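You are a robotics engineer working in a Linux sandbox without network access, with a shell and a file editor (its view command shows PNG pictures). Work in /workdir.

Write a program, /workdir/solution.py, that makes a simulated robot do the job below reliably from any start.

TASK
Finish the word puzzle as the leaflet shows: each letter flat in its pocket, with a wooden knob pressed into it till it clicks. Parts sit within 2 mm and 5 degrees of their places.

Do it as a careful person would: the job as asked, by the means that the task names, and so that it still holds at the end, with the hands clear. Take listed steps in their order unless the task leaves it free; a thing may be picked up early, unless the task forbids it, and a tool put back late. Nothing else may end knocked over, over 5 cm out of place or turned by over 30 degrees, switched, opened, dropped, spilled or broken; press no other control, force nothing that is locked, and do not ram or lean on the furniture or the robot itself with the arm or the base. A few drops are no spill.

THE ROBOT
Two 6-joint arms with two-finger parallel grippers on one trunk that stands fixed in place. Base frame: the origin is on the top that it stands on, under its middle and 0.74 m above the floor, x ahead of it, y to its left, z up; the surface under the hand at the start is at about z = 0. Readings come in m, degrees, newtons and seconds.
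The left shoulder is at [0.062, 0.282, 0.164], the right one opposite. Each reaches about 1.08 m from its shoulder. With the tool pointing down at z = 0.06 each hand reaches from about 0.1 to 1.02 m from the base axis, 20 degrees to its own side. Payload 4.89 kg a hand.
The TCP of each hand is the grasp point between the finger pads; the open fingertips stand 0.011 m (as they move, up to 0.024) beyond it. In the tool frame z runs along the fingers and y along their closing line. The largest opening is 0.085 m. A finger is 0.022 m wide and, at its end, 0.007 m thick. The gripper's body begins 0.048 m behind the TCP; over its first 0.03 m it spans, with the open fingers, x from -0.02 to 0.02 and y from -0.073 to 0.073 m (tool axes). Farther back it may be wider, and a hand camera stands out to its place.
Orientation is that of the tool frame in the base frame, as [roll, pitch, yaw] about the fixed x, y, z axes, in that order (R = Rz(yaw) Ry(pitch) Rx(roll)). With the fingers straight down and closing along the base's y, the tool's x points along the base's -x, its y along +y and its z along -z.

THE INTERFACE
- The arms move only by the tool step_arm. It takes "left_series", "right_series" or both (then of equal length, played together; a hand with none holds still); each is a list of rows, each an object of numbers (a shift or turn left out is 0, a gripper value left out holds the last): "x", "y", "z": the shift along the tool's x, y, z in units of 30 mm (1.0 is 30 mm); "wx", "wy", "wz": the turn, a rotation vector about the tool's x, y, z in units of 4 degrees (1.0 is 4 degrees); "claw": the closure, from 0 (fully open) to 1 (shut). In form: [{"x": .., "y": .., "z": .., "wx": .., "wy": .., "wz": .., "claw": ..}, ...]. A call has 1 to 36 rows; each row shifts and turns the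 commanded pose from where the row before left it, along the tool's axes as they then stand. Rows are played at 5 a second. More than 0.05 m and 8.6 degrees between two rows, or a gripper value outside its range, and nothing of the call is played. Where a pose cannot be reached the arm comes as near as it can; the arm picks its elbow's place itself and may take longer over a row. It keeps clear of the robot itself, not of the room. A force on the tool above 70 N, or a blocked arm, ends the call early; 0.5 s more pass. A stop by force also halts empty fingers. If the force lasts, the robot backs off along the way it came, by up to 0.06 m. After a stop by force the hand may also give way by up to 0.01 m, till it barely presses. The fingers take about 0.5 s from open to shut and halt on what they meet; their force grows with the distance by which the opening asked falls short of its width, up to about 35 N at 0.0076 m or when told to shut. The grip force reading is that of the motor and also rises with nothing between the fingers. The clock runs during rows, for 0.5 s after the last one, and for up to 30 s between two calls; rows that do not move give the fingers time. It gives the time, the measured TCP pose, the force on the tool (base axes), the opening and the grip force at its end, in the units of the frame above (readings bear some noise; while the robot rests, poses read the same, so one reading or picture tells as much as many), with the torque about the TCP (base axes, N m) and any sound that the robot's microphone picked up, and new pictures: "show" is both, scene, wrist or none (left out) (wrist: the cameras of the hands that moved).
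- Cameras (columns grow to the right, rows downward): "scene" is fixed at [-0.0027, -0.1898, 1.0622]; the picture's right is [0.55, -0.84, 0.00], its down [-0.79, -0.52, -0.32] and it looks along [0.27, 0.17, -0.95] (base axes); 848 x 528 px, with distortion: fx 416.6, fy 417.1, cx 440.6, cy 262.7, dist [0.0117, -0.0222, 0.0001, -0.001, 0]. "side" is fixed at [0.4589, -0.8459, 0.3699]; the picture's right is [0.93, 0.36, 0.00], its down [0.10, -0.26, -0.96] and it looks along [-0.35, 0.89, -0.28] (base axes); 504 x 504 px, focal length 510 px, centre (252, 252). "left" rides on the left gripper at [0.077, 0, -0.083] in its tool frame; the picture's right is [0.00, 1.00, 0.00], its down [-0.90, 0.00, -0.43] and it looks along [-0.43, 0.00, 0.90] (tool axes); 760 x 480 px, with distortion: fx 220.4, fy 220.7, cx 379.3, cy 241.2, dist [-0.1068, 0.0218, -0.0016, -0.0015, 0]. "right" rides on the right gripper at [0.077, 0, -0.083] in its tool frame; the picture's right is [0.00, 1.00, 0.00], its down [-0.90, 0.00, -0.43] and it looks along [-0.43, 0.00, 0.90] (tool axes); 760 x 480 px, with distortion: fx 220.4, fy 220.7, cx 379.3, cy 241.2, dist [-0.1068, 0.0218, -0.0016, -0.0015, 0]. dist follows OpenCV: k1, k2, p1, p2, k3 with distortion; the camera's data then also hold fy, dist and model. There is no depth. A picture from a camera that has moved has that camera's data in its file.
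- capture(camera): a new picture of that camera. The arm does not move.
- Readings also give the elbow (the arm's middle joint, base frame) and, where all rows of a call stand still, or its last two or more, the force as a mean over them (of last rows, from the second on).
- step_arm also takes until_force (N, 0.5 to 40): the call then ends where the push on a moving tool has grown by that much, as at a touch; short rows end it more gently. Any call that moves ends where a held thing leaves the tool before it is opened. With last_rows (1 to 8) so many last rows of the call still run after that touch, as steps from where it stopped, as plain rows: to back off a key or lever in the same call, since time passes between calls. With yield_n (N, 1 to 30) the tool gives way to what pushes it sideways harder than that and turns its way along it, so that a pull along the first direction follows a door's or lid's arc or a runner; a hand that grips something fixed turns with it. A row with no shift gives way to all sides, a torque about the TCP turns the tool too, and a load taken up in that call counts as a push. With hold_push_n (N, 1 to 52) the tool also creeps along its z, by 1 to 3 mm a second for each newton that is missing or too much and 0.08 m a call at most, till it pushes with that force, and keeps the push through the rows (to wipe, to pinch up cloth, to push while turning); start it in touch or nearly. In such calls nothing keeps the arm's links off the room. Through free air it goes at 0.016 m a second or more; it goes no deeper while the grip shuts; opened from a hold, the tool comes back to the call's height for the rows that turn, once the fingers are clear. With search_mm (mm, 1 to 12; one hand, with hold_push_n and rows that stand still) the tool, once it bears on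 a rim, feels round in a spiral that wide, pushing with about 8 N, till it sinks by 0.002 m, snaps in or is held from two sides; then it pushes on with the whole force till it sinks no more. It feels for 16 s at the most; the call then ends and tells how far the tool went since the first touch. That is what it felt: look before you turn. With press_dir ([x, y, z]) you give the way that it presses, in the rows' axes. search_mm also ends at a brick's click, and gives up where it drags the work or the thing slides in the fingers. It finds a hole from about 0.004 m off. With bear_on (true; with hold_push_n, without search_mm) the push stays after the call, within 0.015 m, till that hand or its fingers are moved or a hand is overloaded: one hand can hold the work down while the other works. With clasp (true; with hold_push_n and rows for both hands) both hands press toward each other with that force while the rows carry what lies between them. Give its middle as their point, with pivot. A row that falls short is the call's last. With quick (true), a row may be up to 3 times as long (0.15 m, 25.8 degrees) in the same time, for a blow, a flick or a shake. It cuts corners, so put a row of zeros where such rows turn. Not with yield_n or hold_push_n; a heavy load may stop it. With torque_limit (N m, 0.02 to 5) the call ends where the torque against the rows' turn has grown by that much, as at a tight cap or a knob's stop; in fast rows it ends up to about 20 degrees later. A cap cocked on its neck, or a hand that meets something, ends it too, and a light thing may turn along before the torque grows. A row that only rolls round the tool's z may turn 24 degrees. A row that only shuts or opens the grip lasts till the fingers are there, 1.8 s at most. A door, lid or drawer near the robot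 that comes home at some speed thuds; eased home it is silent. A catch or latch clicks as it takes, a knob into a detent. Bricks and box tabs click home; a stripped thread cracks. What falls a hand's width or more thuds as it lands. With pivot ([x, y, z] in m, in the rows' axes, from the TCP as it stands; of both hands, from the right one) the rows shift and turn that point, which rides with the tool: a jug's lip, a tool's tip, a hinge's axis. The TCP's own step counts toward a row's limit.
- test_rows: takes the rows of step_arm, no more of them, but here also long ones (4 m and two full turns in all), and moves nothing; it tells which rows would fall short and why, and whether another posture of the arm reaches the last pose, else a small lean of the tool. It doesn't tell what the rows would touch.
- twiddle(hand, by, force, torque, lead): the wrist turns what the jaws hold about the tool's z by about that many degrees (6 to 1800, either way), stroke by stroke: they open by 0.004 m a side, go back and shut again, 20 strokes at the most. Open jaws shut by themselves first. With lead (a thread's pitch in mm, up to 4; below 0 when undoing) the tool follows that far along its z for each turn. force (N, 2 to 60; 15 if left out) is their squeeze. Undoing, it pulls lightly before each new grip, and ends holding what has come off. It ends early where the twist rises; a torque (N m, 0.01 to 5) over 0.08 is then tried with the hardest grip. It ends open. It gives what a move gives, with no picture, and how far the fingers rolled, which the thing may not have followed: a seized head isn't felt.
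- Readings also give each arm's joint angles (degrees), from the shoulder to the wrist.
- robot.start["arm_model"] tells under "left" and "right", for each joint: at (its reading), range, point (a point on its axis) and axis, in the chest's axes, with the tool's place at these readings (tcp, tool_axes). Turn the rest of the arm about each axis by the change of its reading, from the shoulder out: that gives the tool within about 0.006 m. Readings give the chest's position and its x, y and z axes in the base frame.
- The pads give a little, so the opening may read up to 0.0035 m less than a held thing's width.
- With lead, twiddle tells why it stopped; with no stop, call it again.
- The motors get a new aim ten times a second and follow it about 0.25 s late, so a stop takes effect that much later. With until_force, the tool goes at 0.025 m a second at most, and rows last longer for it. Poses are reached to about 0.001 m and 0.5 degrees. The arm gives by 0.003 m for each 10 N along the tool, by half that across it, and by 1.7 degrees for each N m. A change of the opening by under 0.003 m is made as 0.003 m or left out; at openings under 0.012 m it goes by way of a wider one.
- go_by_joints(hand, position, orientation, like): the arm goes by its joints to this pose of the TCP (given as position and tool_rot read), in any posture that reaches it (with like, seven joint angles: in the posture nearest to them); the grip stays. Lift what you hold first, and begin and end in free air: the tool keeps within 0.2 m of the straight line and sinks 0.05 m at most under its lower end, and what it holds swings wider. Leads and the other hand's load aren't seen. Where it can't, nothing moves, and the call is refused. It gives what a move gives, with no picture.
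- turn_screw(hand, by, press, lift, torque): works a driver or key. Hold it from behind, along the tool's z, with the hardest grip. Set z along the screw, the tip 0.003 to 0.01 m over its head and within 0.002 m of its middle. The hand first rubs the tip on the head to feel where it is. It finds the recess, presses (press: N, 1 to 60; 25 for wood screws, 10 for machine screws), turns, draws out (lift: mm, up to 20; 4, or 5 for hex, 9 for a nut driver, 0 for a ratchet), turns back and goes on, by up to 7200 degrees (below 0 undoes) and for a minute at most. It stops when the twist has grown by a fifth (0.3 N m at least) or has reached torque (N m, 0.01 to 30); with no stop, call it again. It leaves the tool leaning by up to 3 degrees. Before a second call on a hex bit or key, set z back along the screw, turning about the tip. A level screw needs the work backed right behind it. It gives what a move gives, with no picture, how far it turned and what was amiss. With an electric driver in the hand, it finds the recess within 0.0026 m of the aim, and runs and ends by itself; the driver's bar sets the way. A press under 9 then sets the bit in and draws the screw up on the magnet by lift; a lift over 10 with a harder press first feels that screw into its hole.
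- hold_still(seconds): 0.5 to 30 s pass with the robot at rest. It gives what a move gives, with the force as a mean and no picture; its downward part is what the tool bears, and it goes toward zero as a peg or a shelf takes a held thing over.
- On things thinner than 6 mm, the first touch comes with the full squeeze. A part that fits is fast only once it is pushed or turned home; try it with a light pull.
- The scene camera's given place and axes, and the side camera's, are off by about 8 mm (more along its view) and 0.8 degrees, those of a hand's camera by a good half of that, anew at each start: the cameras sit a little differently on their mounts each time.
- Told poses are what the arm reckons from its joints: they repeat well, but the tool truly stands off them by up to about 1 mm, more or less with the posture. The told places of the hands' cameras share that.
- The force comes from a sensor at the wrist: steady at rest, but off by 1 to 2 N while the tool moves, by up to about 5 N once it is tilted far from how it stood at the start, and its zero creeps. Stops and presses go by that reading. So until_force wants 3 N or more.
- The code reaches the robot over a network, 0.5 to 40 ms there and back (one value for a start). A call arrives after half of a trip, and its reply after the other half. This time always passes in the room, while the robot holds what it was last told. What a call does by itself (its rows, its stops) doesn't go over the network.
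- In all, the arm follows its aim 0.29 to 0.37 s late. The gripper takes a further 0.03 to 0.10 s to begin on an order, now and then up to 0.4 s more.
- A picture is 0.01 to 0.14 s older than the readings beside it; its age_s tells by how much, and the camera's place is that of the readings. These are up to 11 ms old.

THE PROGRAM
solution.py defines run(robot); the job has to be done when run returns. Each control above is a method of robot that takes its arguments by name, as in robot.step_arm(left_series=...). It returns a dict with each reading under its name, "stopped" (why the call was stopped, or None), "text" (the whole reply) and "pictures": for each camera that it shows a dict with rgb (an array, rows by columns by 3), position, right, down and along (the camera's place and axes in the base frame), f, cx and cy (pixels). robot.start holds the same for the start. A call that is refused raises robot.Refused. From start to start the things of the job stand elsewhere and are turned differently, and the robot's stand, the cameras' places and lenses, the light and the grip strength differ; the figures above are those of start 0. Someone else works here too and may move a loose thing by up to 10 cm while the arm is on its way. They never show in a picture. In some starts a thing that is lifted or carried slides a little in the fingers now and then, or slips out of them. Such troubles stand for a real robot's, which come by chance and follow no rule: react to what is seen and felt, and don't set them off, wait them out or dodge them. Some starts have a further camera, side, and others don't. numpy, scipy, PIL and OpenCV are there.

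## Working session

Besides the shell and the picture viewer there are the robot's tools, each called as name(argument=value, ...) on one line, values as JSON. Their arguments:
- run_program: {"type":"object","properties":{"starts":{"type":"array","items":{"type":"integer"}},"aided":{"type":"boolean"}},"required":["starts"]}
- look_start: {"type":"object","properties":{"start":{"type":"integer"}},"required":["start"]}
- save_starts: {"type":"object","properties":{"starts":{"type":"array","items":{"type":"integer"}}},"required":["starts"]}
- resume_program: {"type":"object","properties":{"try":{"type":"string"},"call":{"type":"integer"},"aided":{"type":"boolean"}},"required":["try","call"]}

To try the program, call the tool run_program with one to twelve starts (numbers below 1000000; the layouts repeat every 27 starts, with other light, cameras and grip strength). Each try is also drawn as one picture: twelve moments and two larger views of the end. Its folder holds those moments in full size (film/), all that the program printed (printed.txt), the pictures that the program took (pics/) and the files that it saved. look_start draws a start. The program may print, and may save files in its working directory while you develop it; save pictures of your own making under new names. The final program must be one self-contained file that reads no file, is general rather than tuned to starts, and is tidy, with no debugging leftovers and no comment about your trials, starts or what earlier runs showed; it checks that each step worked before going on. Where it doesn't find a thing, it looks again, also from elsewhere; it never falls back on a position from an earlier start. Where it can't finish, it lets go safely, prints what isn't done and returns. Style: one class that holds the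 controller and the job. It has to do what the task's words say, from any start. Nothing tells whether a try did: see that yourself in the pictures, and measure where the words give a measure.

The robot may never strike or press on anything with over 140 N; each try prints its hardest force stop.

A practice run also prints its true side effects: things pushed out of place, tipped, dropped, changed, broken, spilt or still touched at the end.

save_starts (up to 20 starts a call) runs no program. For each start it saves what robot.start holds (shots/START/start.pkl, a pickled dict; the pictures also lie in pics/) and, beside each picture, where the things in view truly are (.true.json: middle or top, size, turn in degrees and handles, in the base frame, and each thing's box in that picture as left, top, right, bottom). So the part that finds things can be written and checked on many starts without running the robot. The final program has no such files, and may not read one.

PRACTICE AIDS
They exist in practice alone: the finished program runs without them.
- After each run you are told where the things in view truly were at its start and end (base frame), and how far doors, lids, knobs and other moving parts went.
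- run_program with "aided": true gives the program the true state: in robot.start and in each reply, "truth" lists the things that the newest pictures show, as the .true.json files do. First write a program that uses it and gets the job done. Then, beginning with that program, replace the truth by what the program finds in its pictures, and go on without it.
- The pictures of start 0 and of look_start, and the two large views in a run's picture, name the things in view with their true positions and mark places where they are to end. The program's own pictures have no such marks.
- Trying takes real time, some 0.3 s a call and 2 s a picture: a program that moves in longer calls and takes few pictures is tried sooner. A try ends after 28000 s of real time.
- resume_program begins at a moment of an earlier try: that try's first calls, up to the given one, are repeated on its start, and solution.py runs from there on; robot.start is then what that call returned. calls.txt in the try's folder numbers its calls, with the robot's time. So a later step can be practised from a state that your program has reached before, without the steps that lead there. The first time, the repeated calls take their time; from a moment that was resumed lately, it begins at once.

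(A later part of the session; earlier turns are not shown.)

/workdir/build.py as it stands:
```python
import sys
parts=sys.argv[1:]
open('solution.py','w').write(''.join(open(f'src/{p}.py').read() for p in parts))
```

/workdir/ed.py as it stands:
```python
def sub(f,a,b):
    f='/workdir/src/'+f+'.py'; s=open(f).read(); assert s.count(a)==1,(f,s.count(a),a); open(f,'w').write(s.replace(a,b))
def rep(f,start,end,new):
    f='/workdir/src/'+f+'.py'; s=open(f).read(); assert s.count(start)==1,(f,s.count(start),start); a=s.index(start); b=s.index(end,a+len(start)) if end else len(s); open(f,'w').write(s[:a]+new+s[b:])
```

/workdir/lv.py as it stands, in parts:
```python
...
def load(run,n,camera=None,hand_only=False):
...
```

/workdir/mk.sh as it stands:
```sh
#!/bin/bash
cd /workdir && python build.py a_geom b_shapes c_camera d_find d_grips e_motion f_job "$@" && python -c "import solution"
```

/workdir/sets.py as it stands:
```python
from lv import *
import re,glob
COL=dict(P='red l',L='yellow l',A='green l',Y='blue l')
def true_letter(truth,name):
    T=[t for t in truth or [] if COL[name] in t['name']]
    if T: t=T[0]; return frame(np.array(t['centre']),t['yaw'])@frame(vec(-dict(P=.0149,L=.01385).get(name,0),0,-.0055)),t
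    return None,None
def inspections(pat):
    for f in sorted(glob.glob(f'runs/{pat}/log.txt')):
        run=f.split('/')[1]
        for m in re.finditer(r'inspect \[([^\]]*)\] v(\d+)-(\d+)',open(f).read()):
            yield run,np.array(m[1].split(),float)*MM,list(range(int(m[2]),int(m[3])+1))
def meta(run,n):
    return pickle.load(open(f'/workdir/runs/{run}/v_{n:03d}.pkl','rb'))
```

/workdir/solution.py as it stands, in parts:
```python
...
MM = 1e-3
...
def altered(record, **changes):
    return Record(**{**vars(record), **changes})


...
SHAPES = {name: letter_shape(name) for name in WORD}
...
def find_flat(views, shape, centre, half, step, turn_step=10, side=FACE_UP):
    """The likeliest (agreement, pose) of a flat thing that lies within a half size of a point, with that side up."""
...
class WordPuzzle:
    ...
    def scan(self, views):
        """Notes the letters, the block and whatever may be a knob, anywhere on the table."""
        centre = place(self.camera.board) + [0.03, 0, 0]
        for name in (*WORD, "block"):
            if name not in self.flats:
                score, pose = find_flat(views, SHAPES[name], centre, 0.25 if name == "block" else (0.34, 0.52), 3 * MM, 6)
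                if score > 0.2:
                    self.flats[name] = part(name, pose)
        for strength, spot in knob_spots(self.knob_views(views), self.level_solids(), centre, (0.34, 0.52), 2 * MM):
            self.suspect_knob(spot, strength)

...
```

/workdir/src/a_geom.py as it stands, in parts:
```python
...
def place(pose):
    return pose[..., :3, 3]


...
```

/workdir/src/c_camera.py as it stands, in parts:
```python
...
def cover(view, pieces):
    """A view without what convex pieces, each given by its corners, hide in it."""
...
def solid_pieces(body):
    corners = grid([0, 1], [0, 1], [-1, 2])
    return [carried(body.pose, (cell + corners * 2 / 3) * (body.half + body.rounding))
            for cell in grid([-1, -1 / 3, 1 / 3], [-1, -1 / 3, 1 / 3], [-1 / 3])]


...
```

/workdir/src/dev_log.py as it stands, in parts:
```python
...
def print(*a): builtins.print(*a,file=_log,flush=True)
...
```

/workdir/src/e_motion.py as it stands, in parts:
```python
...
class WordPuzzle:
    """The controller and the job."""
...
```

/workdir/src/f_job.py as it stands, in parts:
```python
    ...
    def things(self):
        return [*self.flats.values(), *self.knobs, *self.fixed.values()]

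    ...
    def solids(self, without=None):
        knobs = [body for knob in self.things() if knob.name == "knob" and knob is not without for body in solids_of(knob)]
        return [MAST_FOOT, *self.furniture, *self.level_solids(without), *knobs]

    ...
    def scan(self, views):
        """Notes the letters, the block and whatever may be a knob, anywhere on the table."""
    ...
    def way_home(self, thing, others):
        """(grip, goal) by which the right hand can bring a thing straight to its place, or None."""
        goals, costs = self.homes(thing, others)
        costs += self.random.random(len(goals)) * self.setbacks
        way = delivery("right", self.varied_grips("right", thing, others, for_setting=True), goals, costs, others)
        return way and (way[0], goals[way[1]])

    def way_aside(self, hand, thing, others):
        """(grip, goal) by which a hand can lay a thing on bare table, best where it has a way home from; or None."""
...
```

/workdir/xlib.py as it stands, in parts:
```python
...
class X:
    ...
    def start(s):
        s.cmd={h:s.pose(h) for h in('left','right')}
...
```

```bash
cd /workdir; cmp solution.py final_053.py && echo same; ls -d runs/053_*; for s in 209 210 211 213 215; do echo "== $s"; ls -la runs/053_start$s 2>&1 | head; tail -3 runs/053_start$s/calls.txt 2>/dev/null | cut -c1-200; done; df -h /workdir /tmp; du -sh runs; free -m
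```

```text
same
runs/053_start205
runs/053_start206
runs/053_start207
runs/053_start208
runs/053_start209
runs/053_start210
runs/053_start211
runs/053_start212
runs/053_start213
runs/053_start214
runs/053_start215
runs/053_start216
== 209
total 116
drwxr-xr-x   4 agent agent  4096 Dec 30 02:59 .
drwxr-xr-x 230 agent agent 12288 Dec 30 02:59 ..
drwxr-xr-x   2 agent agent  4096 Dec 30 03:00 .link
drwxr-xr-x   2 agent agent  4096 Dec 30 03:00 pics
-rw-r--r--   1 agent agent     0 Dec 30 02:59 printed.txt
-rw-r--r--   1 agent agent 93432 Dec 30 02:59 solution.py
== 210
total 116
drwxr-xr-x   4 agent agent  4096 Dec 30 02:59 .
drwxr-xr-x 230 agent agent 12288 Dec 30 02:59 ..
drwxr-xr-x   2 agent agent  4096 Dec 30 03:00 .link
drwxr-xr-x   2 agent agent  4096 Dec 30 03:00 pics
-rw-r--r--   1 agent agent     0 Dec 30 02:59 printed.txt
-rw-r--r--   1 agent agent 93432 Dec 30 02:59 solution.py
== 211
total 116
drwxr-xr-x   4 agent agent  4096 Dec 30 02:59 .
drwxr-xr-x 230 agent agent 12288 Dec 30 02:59 ..
drwxr-xr-x   2 agent agent  4096 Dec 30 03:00 .link
drwxr-xr-x   2 agent agent  4096 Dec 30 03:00 pics
-rw-r--r--   1 agent agent     0 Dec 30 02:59 printed.txt
-rw-r--r--   1 agent agent 93432 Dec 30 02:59 solution.py
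== 213
total 116
drwxr-xr-x   4 agent agent  4096 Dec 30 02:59 .
drwxr-xr-x 230 agent agent 12288 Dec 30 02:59 ..
drwxr-xr-x   2 agent agent  4096 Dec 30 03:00 .link
drwxr-xr-x   2 agent agent  4096 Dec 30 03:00 pics
-rw-r--r--   1 agent agent     0 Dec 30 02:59 printed.txt
-rw-r--r--   1 agent agent 93432 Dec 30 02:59 solution.py
== 215
total 116
drwxr-xr-x   4 agent agent  4096 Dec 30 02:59 .
drwxr-xr-x 230 agent agent 12288 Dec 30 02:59 ..
drwxr-xr-x   2 agent agent  4096 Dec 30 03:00 .link
drwxr-xr-x   2 agent agent  4096 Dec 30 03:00 pics
-rw-r--r--   1 agent agent     0 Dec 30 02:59 printed.txt
-rw-r--r--   1 agent agent 93432 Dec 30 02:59 solution.py
Filesystem      Size  Used Avail Use% Mounted on
/dev/vda        252G   20G   62G  25% /
/dev/vda        252G   20G   62G  25% /
18G	runs
               total        used        free      shared  buff/cache   available
Mem:            3984         326        3711          13         142        3658
Swap:              0           0           0
```

```bash
cd /workdir; for s in 209 210 211 213 215 216; do echo "$s: $(ls runs/053_start$s/pics | grep -c png) pictures, last $(ls -t --full-time runs/053_start$s/pics | sed -n 2p | awk '{print $7,$9}')"; done
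```

```text
209: 15 pictures, last 00:00:00.000000000 000_left.json
210: 15 pictures, last 00:00:00.000000000 000_left.json
211: 15 pictures, last 00:00:00.000000000 000_left.json
213: 15 pictures, last 00:00:00.000000000 000_left.json
215: 15 pictures, last 00:00:00.000000000 000_left.json
216: 94 pictures, last 00:00:00.000000000 000_left.json
```

run_program(starts=[217,218,219,220,221,222])

```text
start 217: the program ran to its end; ended at 865 s after 540 calls; force stops 0; side effects: none; picture: runs/054_start217/film.png
truly, at the start (base frame, m): red letter middle [0.113, -0.002, 0.006], turned 92.0 degrees; yellow letter middle [0.456, 0.186, 0.006], turned 177.0 degrees; green letter middle [0.445, 0.444, 0.006], turned 171.0 degrees; blue letter middle [0.342, -0.01, 0.006], turned -152.0 degrees; wooden knob middle [0.23, 0.002, 0.006], turned -126.0 degrees; wooden knob middle [0.154, 0.325, 0.006], turned -108.0 degrees; wooden knob middle [0.243, 0.166, 0.016], turned -32.0 degrees; wooden knob middle [0.271, 0.448, 0.006], turned -148.0 degrees; leaflet middle [0.629, 0.234, 0.133], turned -98.0 degrees; knob block middle [0.385, 0.21, 0.009], turned -90.0 degrees; puzzle board middle [0.265, 0.21, 0.006], turned -90.0 degrees; white supply box middle [0.35, 0.71, 0.028], turned -87.0 degrees; brown supply box middle [0.62, 0.73, 0.05], turned -85.0 degrees; brown supply box middle [0.36, -0.29, 0.028], turned -94.0 degrees
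truly, at the end (base frame, m): red letter middle [0.265, 0.309, 0.011], turned -90.0 degrees; yellow letter middle [0.265, 0.245, 0.011], turned -90.0 degrees; green letter middle [0.266, 0.179, 0.011], turned -90.0 degrees; blue letter middle [0.266, 0.116, 0.011], turned -90.0 degrees; wooden knob middle [0.259, 0.324, 0.024], turned -27.0 degrees; wooden knob middle [0.279, 0.179, 0.024], turned -75.0 degrees; wooden knob middle [0.257, 0.259, 0.024], turned -165.0 degrees; wooden knob middle [0.266, 0.116, 0.024], turned 15.0 degrees; puzzle board middle [0.266, 0.211, 0.006], turned -90.0 degrees; knob block middle [0.385, 0.21, 0.009], turned -90.0 degrees; leaflet middle [0.629, 0.234, 0.133], turned -98.0 degrees
Setback at the P: a part is not where it was.
Setback at the P: a part has slipped out.
Setback at the P: a part has slipped out.
Setback at the L: a part has slipped out.

start 218: the program ran to its end; ended at 576 s after 383 calls; force stops 0; side effects: none; picture: runs/054_start218/film.png
truly, at the start (base frame, m): red letter middle [0.046, -0.095, 0.006], turned -77.0 degrees; yellow letter middle [0.083, 0.203, 0.006], turned 25.0 degrees; green letter middle [0.287, 0.325, 0.006], turned 72.0 degrees; blue letter middle [0.378, -0.126, 0.006], turned -7.0 degrees; wooden knob middle [0.103, -0.118, 0.006], turned -122.0 degrees; wooden knob middle [0.365, 0.214, 0.006], turned -136.0 degrees; wooden knob middle [0.399, 0.043, 0.006], turned -82.0 degrees; wooden knob middle [0.399, 0.141, 0.006], turned -26.0 degrees; brown supply box middle [0.57, 0.58, 0.05], turned -85.0 degrees; leaflet middle [0.572, 0.09, 0.133], turned -83.0 degrees; knob block middle [0.335, 0.06, 0.009], turned -90.0 degrees; white supply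 box middle [0.3, 0.56, 0.028], turned -87.0 degrees; white supply box middle [0.56, -0.47, 0.05], turned -92.0 degrees; brown supply box middle [0.31, -0.44, 0.028], turned -94.0 degrees
truly, at the end (base frame, m): red letter middle [0.216, 0.159, 0.011], turned -90.0 degrees; yellow letter middle [0.216, 0.096, 0.011], turned -90.0 degrees; green letter middle [0.216, 0.029, 0.011], turned -90.0 degrees; blue letter middle [0.215, -0.035, 0.011], turned -90.0 degrees; wooden knob middle [0.21, 0.174, 0.024], turned -107.0 degrees; wooden knob middle [0.208, 0.11, 0.024], turned 28.0 degrees; wooden knob middle [0.215, -0.035, 0.024], turned -2.0 degrees; wooden knob middle [0.23, 0.029, 0.024], turned 105.0 degrees; puzzle board middle [0.215, 0.061, 0.006], turned -90.0 degrees; knob block middle [0.335, 0.06, 0.009], turned -90.0 degrees; leaflet middle [0.572, 0.09, 0.133], turned -83.0 degrees

start 219: the program ran to its end; ended at 777 s after 503 calls; force stops 0; side effects: none; picture: runs/054_start219/film.png
truly, at the start (base frame, m): red letter middle [0.257, -0.151, 0.006], turned -160.0 degrees; yellow letter middle [0.08, 0.091, 0.006], turned 55.0 degrees; green letter middle [0.277, 0.281, 0.006], turned 115.0 degrees; blue letter middle [0.363, -0.173, 0.006], turned 82.0 degrees; wooden knob middle [0.405, 0.19, 0.006], turned 147.0 degrees; wooden knob middle [0.166, -0.187, 0.006], turned -50.0 degrees; wooden knob middle [0.408, 0.036, 0.006], turned 40.0 degrees; wooden knob middle [0.331, 0.214, 0.006], turned -31.0 degrees; leaflet middle [0.58, 0.007, 0.133], turned -95.0 degrees; brown supply box middle [0.57, 0.58, 0.05], turned -85.0 degrees; knob block middle [0.375, 0.063, 0.009], turned -85.0 degrees;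 white supply box middle [0.3, 0.56, 0.028], turned -87.0 degrees
truly, at the end (base frame, m): red letter middle [0.217, 0.159, 0.011], turned -90.0 degrees; yellow letter middle [0.216, 0.096, 0.011], turned -91.0 degrees; green letter middle [0.216, 0.029, 0.011], turned -90.0 degrees; blue letter middle [0.215, -0.035, 0.011], turned -90.0 degrees; wooden knob middle [0.215, -0.035, 0.024], turned 57.0 degrees; wooden knob middle [0.209, 0.11, 0.024], turned -75.0 degrees; wooden knob middle [0.211, 0.174, 0.024], turned -74.0 degrees; wooden knob middle [0.23, 0.029, 0.024], turned 16.0 degrees; puzzle board middle [0.216, 0.061, 0.006], turned -90.0 degrees; knob block middle [0.375, 0.063, 0.009], turned -85.0 degrees; leaflet middle [0.58, 0.007, 0.133], turned -95.0 degrees
Setback at the Y: a part has slipped out.
Setback at the Y: a part sits badly in the fingers.

start 220: the program ran to its end; ended at 645 s after 427 calls; force stops 0; side effects: none; picture: runs/054_start220/film.png
truly, at the start (base frame, m): red letter middle [0.259, -0.113, 0.006], turned 102.0 degrees; yellow letter middle [0.196, 0.461, 0.006], turned 108.0 degrees; green letter middle [0.354, 0.317, 0.006], turned -32.0 degrees; blue letter middle [0.462, 0.043, 0.006], turned -151.0 degrees; wooden knob middle [0.453, 0.234, 0.006], turned -125.0 degrees; wooden knob middle [0.427, 0.385, 0.006], turned -44.0 degrees; wooden knob middle [0.197, -0.072, 0.006], turned -159.0 degrees; wooden knob middle [0.423, 0.076, 0.006], turned 11.0 degrees; leaflet middle [0.663, 0.113, 0.133], turned -91.0 degrees; brown supply box middle [0.62, 0.63, 0.05], turned -85.0 degrees; knob block middle [0.388, 0.076, 0.009], turned -96.0 degrees; white supply box middle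 [0.35, 0.61, 0.028], turned -87.0 degrees; white supply box middle [0.61, -0.42, 0.05], turned -92.0 degrees
truly, at the end (base frame, m): red letter middle [0.265, 0.209, 0.011], turned -91.0 degrees; yellow letter middle [0.264, 0.146, 0.011], turned -89.0 degrees; green letter middle [0.265, 0.079, 0.011], turned -90.0 degrees; blue letter middle [0.265, 0.015, 0.011], turned -90.0 degrees; wooden knob middle [0.265, 0.015, 0.024], turned 15.0 degrees; wooden knob middle [0.279, 0.079, 0.024], turned 42.0 degrees; wooden knob middle [0.259, 0.224, 0.024], turned -75.0 degrees; wooden knob middle [0.256, 0.16, 0.024], turned -120.0 degrees; puzzle board middle [0.265, 0.111, 0.006], turned -90.0 degrees; knob block middle [0.388, 0.076, 0.009], turned -96.0 degrees; leaflet middle [0.663, 0.113, 0.133], turned -91.0 degrees

start 221: the program ran to its end; ended at 676 s after 473 calls; force stops 0; side effects: none; picture: runs/054_start221/film.png
truly, at the start (base frame, m): red letter middle [0.146, -0.111, 0.006], turned -101.0 degrees; yellow letter middle [0.381, 0.225, 0.006], turned -93.0 degrees; green letter middle [0.284, 0.407, 0.006], turned 63.0 degrees; blue letter middle [0.292, -0.069, 0.006], turned -128.0 degrees; wooden knob middle [0.039, 0.257, 0.006], turned 169.0 degrees; wooden knob middle [0.112, 0.314, 0.006], turned -146.0 degrees; wooden knob middle [0.199, 0.128, 0.018], turned -20.0 degrees; wooden knob middle [0.048, 0.122, 0.006], turned -170.0 degrees; brown supply box middle [0.52, 0.63, 0.05], turned -85.0 degrees; leaflet middle [0.553, 0.093, 0.133], turned -92.0 degrees; white supply box middle [0.25, 0.61, 0.028], turned -87.0 degrees; knob block middle [0.285, 0.11, 0.009], turned -90.0 degrees; puzzle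 board middle [0.165, 0.11, 0.006], turned -90.0 degrees
truly, at the end (base frame, m): red letter middle [0.165, 0.209, 0.011], turned -90.0 degrees; yellow letter middle [0.164, 0.146, 0.011], turned -90.0 degrees; green letter middle [0.166, 0.079, 0.011], turned -90.0 degrees; blue letter middle [0.164, 0.016, 0.011], turned -90.0 degrees; wooden knob middle [0.18, 0.079, 0.024], turned 105.0 degrees; wooden knob middle [0.164, 0.016, 0.024], turned 91.0 degrees; wooden knob middle [0.159, 0.223, 0.024], turned -70.0 degrees; wooden knob middle [0.156, 0.16, 0.024], turned 16.0 degrees; puzzle board middle [0.165, 0.111, 0.006], turned -90.0 degrees; knob block middle [0.285, 0.11, 0.009], turned -90.0 degrees; leaflet middle [0.553, 0.093, 0.133], turned -92.0 degrees
Setback at the P: a part has slipped out.

start 222: the program ran to its end; ended at 691 s after 439 calls; force stops 0; side effects: none; picture: runs/054_start222/film.png
truly, at the start (base frame, m): red letter middle [0.283, -0.185, 0.006], turned 97.0 degrees; yellow letter middle [0.195, 0.411, 0.006], turned 102.0 degrees; green letter middle [0.302, 0.325, 0.006], turned -41.0 degrees; blue letter middle [0.428, -0.055, 0.006], turned 76.0 degrees; wooden knob middle [0.193, 0.052, 0.006], turned -79.0 degrees; wooden knob middle [0.222, -0.144, 0.006], turned 113.0 degrees; wooden knob middle [0.208, -0.068, 0.006], turned -173.0 degrees; wooden knob middle [0.371, -0.049, 0.006], turned 36.0 degrees; leaflet middle [0.632, 0.093, 0.133], turned -92.0 degrees; brown supply box middle [0.62, 0.63, 0.05], turned -85.0 degrees; white supply box middle [0.61, -0.42, 0.05], turned -92.0 degrees; brown supply box middle [0.36, -0.39, 0.028], turned -94.0 degrees; white supply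 box middle [0.35, 0.61, 0.028], turned -87.0 degrees; knob block middle [0.385, 0.11, 0.009], turned -90.0 degrees
truly, at the end (base frame, m): red letter middle [0.265, 0.209, 0.011], turned -90.0 degrees; yellow letter middle [0.264, 0.146, 0.011], turned -90.0 degrees; green letter middle [0.264, 0.078, 0.011], turned -90.0 degrees; blue letter middle [0.264, 0.015, 0.011], turned -90.0 degrees; wooden knob middle [0.278, 0.078, 0.024], turned -75.0 degrees; wooden knob middle [0.259, 0.224, 0.024], turned -60.0 degrees; wooden knob middle [0.256, 0.16, 0.024], turned -75.0 degrees; wooden knob middle [0.264, 0.015, 0.024], turned -41.0 degrees; puzzle board middle [0.265, 0.111, 0.006], turned -90.0 degrees; knob block middle [0.385, 0.11, 0.009], turned -90.0 degrees; leaflet middle [0.632, 0.093, 0.133], turned -92.0 degrees
```

run_program(starts=[209,210,211,213,215])

```text
start 209: the program ran to its end; ended at 672 s after 438 calls; force stops 0; side effects: none; picture: runs/055_start209/film.png
truly, at the start (base frame, m): red letter middle [0.425, -0.033, 0.006], turned 99.0 degrees; yellow letter middle [0.054, 0.281, 0.006], turned -3.0 degrees; green letter middle [0.298, 0.308, 0.006], turned -164.0 degrees; blue letter middle [0.215, -0.204, 0.006], turned 102.0 degrees; wooden knob middle [0.148, 0.213, 0.006], turned 121.0 degrees; wooden knob middle [0.166, -0.126, 0.006], turned 74.0 degrees; wooden knob middle [0.093, 0.083, 0.007], turned -158.0 degrees; wooden knob middle [0.373, -0.16, 0.006], turned -72.0 degrees; leaflet middle [0.597, 0.048, 0.133], turned -93.0 degrees; brown supply box middle [0.57, 0.58, 0.05], turned -85.0 degrees; white supply box middle [0.3, 0.56, 0.028], turned -87.0 degrees; knob block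 middle [0.335, 0.06, 0.009], turned -90.0 degrees; puzzle board middle [0.215, 0.06, 0.006], turned -90.0 degrees
truly, at the end (base frame, m): red letter middle [0.215, 0.16, 0.011], turned -90.0 degrees; yellow letter middle [0.215, 0.096, 0.011], turned -90.0 degrees; green letter middle [0.215, 0.029, 0.011], turned -91.0 degrees; blue letter middle [0.214, -0.035, 0.011], turned -90.0 degrees; wooden knob middle [0.209, 0.175, 0.024], turned -15.0 degrees; wooden knob middle [0.229, 0.028, 0.024], turned -45.0 degrees; wooden knob middle [0.207, 0.11, 0.024], turned 116.0 degrees; wooden knob middle [0.214, -0.035, 0.024], turned 28.0 degrees; puzzle board middle [0.215, 0.061, 0.006], turned -90.0 degrees; knob block middle [0.335, 0.06, 0.009], turned -90.0 degrees; leaflet middle [0.597, 0.048, 0.133], turned -93.0 degrees
Setback at the Y: a part has slipped out.

start 210: the program ran to its end; ended at 896 s after 587 calls; force stops 0; side effects: none; picture: runs/055_start210/film.png
truly, at the start (base frame, m): red letter middle [0.111, -0.14, 0.006], turned -153.0 degrees; yellow letter middle [0.198, 0.352, 0.006], turned 1.0 degrees; green letter middle [0.276, 0.343, 0.006], turned 158.0 degrees; blue letter middle [0.256, -0.114, 0.006], turned -1.0 degrees; wooden knob middle [0.168, 0.136, 0.006], turned 72.0 degrees; wooden knob middle [0.238, 0.156, 0.014], turned -54.0 degrees; wooden knob middle [0.195, 0.042, 0.006], turned -133.0 degrees; wooden knob middle [0.404, 0.244, 0.006], turned 159.0 degrees; leaflet middle [0.606, 0.16, 0.133], turned -75.0 degrees; white supply box middle [0.35, 0.61, 0.028], turned -87.0 degrees; brown supply box middle [0.62, 0.63, 0.05], turned -85.0 degrees; knob block middle [0.371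, 0.216, 0.009], turned -98.0 degrees; puzzle board middle [0.265, 0.11, 0.006], turned -90.0 degrees
truly, at the end (base frame, m): red letter middle [0.265, 0.209, 0.011], turned -90.0 degrees; yellow letter middle [0.265, 0.145, 0.011], turned -89.0 degrees; green letter middle [0.267, 0.079, 0.011], turned -90.0 degrees; blue letter middle [0.266, 0.015, 0.011], turned -89.0 degrees; wooden knob middle [0.259, 0.224, 0.024], turned -86.0 degrees; wooden knob middle [0.257, 0.159, 0.024], turned 45.0 degrees; wooden knob middle [0.281, 0.079, 0.024], turned 75.0 degrees; wooden knob middle [0.266, 0.015, 0.024], turned 152.0 degrees; puzzle board middle [0.266, 0.111, 0.006], turned -90.0 degrees; knob block middle [0.371, 0.216, 0.009], turned -98.0 degrees; leaflet middle [0.606, 0.16, 0.133], turned -75.0 degrees
Setback at the P: a part has slipped out.
Setback at the P: the grip is not the one planned.
Setback at the P: no grip can be had on a part.
Setback at the P: a part has slipped out.
Setback at the A: a part has slipped out.

start 211: the program ran to its end; ended at 624 s after 417 calls; force stops 0; side effects: none; picture: runs/055_start211/film.png
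truly, at the start (base frame, m): red letter middle [0.103, -0.091, 0.006], turned -41.0 degrees; yellow letter middle [0.271, 0.337, 0.006], turned -142.0 degrees; green letter middle [0.341, 0.189, 0.006], turned 171.0 degrees; blue letter middle [0.353, -0.238, 0.006], turned -169.0 degrees; wooden knob middle [0.103, -0.081, 0.017], turned -115.0 degrees; wooden knob middle [0.391, 0.088, 0.006], turned -73.0 degrees; wooden knob middle [0.281, -0.203, 0.006], turned -25.0 degrees; wooden knob middle [0.191, 0.238, 0.006], turned 73.0 degrees; leaflet middle [0.538, 0.16, 0.133], turned -89.0 degrees; white supply box middle [0.56, -0.47, 0.05], turned -92.0 degrees; brown supply box middle [0.31, -0.44, 0.028], turned -94.0 degrees; knob block middle [0.353, 0.01, 0.009], turned -85.0 degrees; puzzle board middle [0.215, 0.06, 0.006], turned -90.0 degrees
truly, at the end (base frame, m): red letter middle [0.216, 0.159, 0.011], turned -90.0 degrees; yellow letter middle [0.217, 0.095, 0.011], turned -90.0 degrees; green letter middle [0.216, 0.028, 0.011], turned -89.0 degrees; blue letter middle [0.217, -0.037, 0.011], turned -90.0 degrees; wooden knob middle [0.21, 0.174, 0.024], turned 1.0 degrees; wooden knob middle [0.23, 0.029, 0.024], turned 122.0 degrees; wooden knob middle [0.217, -0.037, 0.024], turned 44.0 degrees; wooden knob middle [0.209, 0.109, 0.024], turned 16.0 degrees; puzzle board middle [0.216, 0.06, 0.006], turned -90.0 degrees; knob block middle [0.353, 0.01, 0.009], turned -85.0 degrees; leaflet middle [0.538, 0.16, 0.133], turned -89.0 degrees

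start 213: the program ran to its end; ended at 729 s after 455 calls; force stops 0; side effects: none; picture: runs/055_start213/film.png
truly, at the start (base frame, m): red letter middle [0.043, -0.109, 0.006], turned -1.0 degrees; yellow letter middle [-0.007, 0.164, 0.006], turned 91.0 degrees; green letter middle [0.329, 0.213, 0.006], turned -31.0 degrees; blue letter middle [0.262, -0.147, 0.006], turned -81.0 degrees; wooden knob middle [0.118, -0.131, 0.006], turned -37.0 degrees; wooden knob middle [0.22, 0.216, 0.006], turned 68.0 degrees; wooden knob middle [0.156, 0.259, 0.006], turned 30.0 degrees; wooden knob middle [0.097, 0.144, 0.006], turned -157.0 degrees; leaflet middle [0.55, 0.09, 0.133], turned -94.0 degrees; brown supply box middle [0.52, 0.58, 0.05], turned -85.0 degrees; knob block middle [0.285, 0.06, 0.009], turned -90.0 degrees; puzzle board middle [0.165, 0.06, 0.006], turned -90.0 degrees; white supply box middle [0.25, 0.56, 0.028], turned -87.0 degrees
truly, at the end (base frame, m): red letter middle [0.165, 0.159, 0.011], turned -90.0 degrees; yellow letter middle [0.166, 0.096, 0.011], turned -90.0 degrees; green letter middle [0.165, 0.029, 0.011], turned -90.0 degrees; blue letter middle [0.164, -0.035, 0.011], turned -90.0 degrees; wooden knob middle [0.164, -0.035, 0.024], turned -165.0 degrees; wooden knob middle [0.159, 0.174, 0.024], turned 75.0 degrees; wooden knob middle [0.179, 0.029, 0.024], turned 45.0 degrees; wooden knob middle [0.158, 0.11, 0.024], turned -105.0 degrees; puzzle board middle [0.165, 0.06, 0.006], turned -90.0 degrees; knob block middle [0.285, 0.06, 0.009], turned -90.0 degrees; leaflet middle [0.55, 0.09, 0.133], turned -94.0 degrees; white supply box middle [0.25, 0.56, 0.028], turned -87.0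 degrees

start 215: the program ran to its end; ended at 679 s after 447 calls; force stops 0; side effects: none; picture: runs/055_start215/film.png
truly, at the start (base frame, m): red letter middle [0.261, -0.213, 0.006], turned -66.0 degrees; yellow letter middle [0.254, 0.283, 0.006], turned 95.0 degrees; green letter middle [0.249, 0.385, 0.006], turned -125.0 degrees; blue letter middle [0.418, -0.093, 0.006], turned -17.0 degrees; wooden knob middle [0.396, -0.221, 0.006], turned -14.0 degrees; wooden knob middle [0.119, 0.287, 0.006], turned 74.0 degrees; wooden knob middle [0.376, 0.202, 0.006], turned 146.0 degrees; wooden knob middle [0.281, -0.034, 0.014], turned -6.0 degrees; brown supply box middle [0.57, 0.58, 0.05], turned -85.0 degrees; leaflet middle [0.584, 0.007, 0.133], turned -90.0 degrees; white supply box middle [0.3, 0.56, 0.028], turned -87.0 degrees; knob block middle [0.335, 0.06, 0.009], turned -90.0 degrees
truly, at the end (base frame, m): red letter middle [0.214, 0.159, 0.011], turned -90.0 degrees; yellow letter middle [0.214, 0.095, 0.011], turned -90.0 degrees; green letter middle [0.215, 0.028, 0.011], turned -90.0 degrees; blue letter middle [0.214, -0.036, 0.011], turned -90.0 degrees; wooden knob middle [0.214, -0.036, 0.024], turned -1.0 degrees; wooden knob middle [0.208, 0.173, 0.024], turned 150.0 degrees; wooden knob middle [0.206, 0.109, 0.024], turned 76.0 degrees; wooden knob middle [0.229, 0.028, 0.024], turned -14.0 degrees; puzzle board middle [0.215, 0.06, 0.006], turned -90.0 degrees; knob block middle [0.335, 0.06, 0.009], turned -90.0 degrees; leaflet middle [0.584, 0.007, 0.133], turned -90.0 degrees
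```

```bash
cd /workdir; grep -n -A14 "^def ground\|^def solid_gap\|^def outline_gap\|^def sample\|^def grid" src/a_geom.py src/b_shapes.py | cut -d- -f3- | cut -c1-130
cat > u73.py <<'E'
from sets import *
import lv,tracemalloc,functools
G=lv.__dict__; P={}; stack=[]
def wrap_(name):
    f=G[name]
    @functools.wraps(f)
    def g(*a,**k):
        cur,pk=tracemalloc.get_traced_memory()
        for s in stack: s[0]=max(s[0],pk)
        tracemalloc.reset_peak(); stack.append([0])
        r=f(*a,**k); pk=max(stack.pop()[0],tracemalloc.get_traced_memory()[1])
        for s in stack: s[0]=max(s[0],pk)
        P[name]=max(P.get(name,(0,0)),((pk-cur)>>20,pk>>20)); return r
    G[name]=g
for n in 'ground find_flat knob_spots evidence find_tall with_backdrop cover layers free_grips delivery spare_places find_knobs find_part standing_knob clearance room'.split(): wrap_(n)
tracemalloc.start()
run='052_start193'; d=meta(run,11); cam=d['camera']
V=[load(run,n,cam) for n in range(11)]; print('views',tracemalloc.get_traced_memory()[0]>>20)
w=WordPuzzle.__new__(WordPuzzle); w.hand='right'; w.cameras={'right':cam}; w.flats={}; w.knobs=[]; w.fixed={}
w.furniture=G['find_furniture'](V[:6],cam.board)
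pieces=[p for b in w.furniture for p in solid_pieces(b)]
w.scan([cover(v,pieces) for v in V]); print(P)
print([np.round(place(t.pose),6).tolist() for t in w.things()].__repr__().__hash__() if 0 else np.array([place(t.pose) for t in w.things()]).sum().round(9))
w.random=np.random.default_rng(0); w.setbacks=0; w.failed_grips=[]; P.clear()
for t in (w.flats['P'],w.knobs[0]): w.way_home(t,w.solids(t)); w.way_aside('right',t,w.solids(t))
print(P)
E
python u73.py
```

```text
src/a_geom.py:35:def grid(*axes):
    return vec(*np.meshgrid(*axes, indexing="ij")).reshape(-1, len(axes))


def wrap(angle):
    return (angle + 180.0) % 360.0 - 180.0


def heading(azimuth, dip=0.0):
    """Unit vector of an azimuth and a dip below the horizontal."""
    a, d = np.radians(azimuth), np.radians(dip)
    return vec(np.cos(a) * np.cos(d), np.sin(a) * np.cos(d), -np.sin(d))


def azimuth_of(v):

src/a_geom.py:115:def sample(image, pixels, method=cv2.INTER_LINEAR):
    """An image's values at pixels (..., 2), given as (column, row)."""
    flat = np.float32(pixels).reshape(-1, 2)
    rows = np.resize(flat, (len(flat) // 256 + 1, 256, 2))
    values = cv2.remap(image, rows, None, method, borderMode=cv2.BORDER_REPLICATE)
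    return values.reshape(-1, *image.shape[2:])[:len(flat)].reshape(pixels.shape[:-1] + image.shape[2:])


def signed_distance(mask):
    """By how many pixels each pixel lies outside a mask."""
    return cv2.distanceTransform(1 - mask, cv2.DIST_L2, 5) - cv2.distanceTransform(mask, cv2.DIST_L2, 5)


src/a_geom.py:128:def outline_gap(shape, points):
    """How far outside a flat shape's outline points lie, given in its own axes."""
    return sample(shape.distance, points[..., 1::-1] / MM + len(shape.distance) // 2)


def solid(pose, half, rounding=0.0, shape=None):
    """A box of those half sizes, grown by a rounding; with a shape, only what lies within its outline."""
    return Record(pose=pose, half=np.array(half, float), rounding=rounding, shape=shape)


src/a_geom.py:138:def solid_gap(points, solids, reach=0.05):
    """Distance of points (..., 3) from the nearest solid, negative inside; exact up to the reach."""
    flat = points.reshape(-1, 3)
    gap = np.full(len(flat), reach)
    for body in solids:
        local = (flat - place(body.pose)) @ body.pose[:3, :3]
        out = np.abs(local) - body.half
        near = np.flatnonzero(np.maximum(np.maximum(out[:, 0], out[:, 1]), out[:, 2]) < body.rounding + reach)
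        out = out[near] if body.shape is None else vec(outline_gap(body.shape, local[near]), out[near, 2])
        gap[near] = np.minimum(gap[near], length(np.maximum(out, 0)) + np.minimum(out.max(-1), 0) - body.rounding)
    return gap.reshape(points.shape[:-1])


src/a_geom.py:151:def ground(points, solids, inset=0.0):
    """Height of the table, or of the flat things on it, under points."""
    height = np.zeros(points.shape[:-1])
    for body in solids:
        if body.shape is not None:
            over = outline_gap(body.shape, carried(inverse(body.pose), points)) < -inset
            height = np.maximum(height, over * (place(body.pose)[2] + body.half[2]))
    return height


# ---------------------------------------------------------------- the robot

MIRROR = {"right": np.array([1.0, 1.0, 1.0]), "left": np.array([1.0, -1.0, 1.0])}
OTHER = {"right": "left", "left": "right"}
SHOULDER = np.array([0.06, -0.42, 0.164])
views 88
{'cover': (2, 91), 'find_tall': (67, 156), 'layers': (15, 243), 'evidence': (76, 243), 'find_flat': (100, 388), 'with_backdrop': (3, 396), 'ground': (13, 412), 'knob_spots': (74, 469)}
4.549941026
{'clearance': (33, 444), 'room': (33, 444), 'free_grips': (33, 444), 'delivery': (20, 430), 'spare_places': (1, 411)}
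```

```bash
cd /workdir; python - <<'E'
from ed import *
sub('f_job','''                score, pose = find_flat(views, SHAPES[name], centre, 0.25 if name == "block" else (0.34, 0.52), 3 * MM, 6)
''','''                half = 0.25 if name == "block" else (0.34, 0.52)
                score, pose = find_flat([altered(view, layers={}) for view in views], SHAPES[name], centre, half, 3 * MM, 6)
''')
E
python u72.py; python u73.py | sed -n 3p; ./mk.sh; diff solution.py final_053.py; awk 'length>125' solution.py; cp solution.py final_056.py
```

```text
import peak MB 112 cpu 1.1
views peak MB 188 cpu 1.3
furniture peak MB 278 cpu 4.8
scan peak MB 305 cpu 7.8
4.549941026
1370,1371c1370
<                 half = 0.25 if name == "block" else (0.34, 0.52)
<                 score, pose = find_flat([altered(view, layers={}) for view in views], SHAPES[name], centre, half, 3 * MM, 6)
---
>                 score, pose = find_flat(views, SHAPES[name], centre, 0.25 if name == "block" else (0.34, 0.52), 3 * MM, 6)
```

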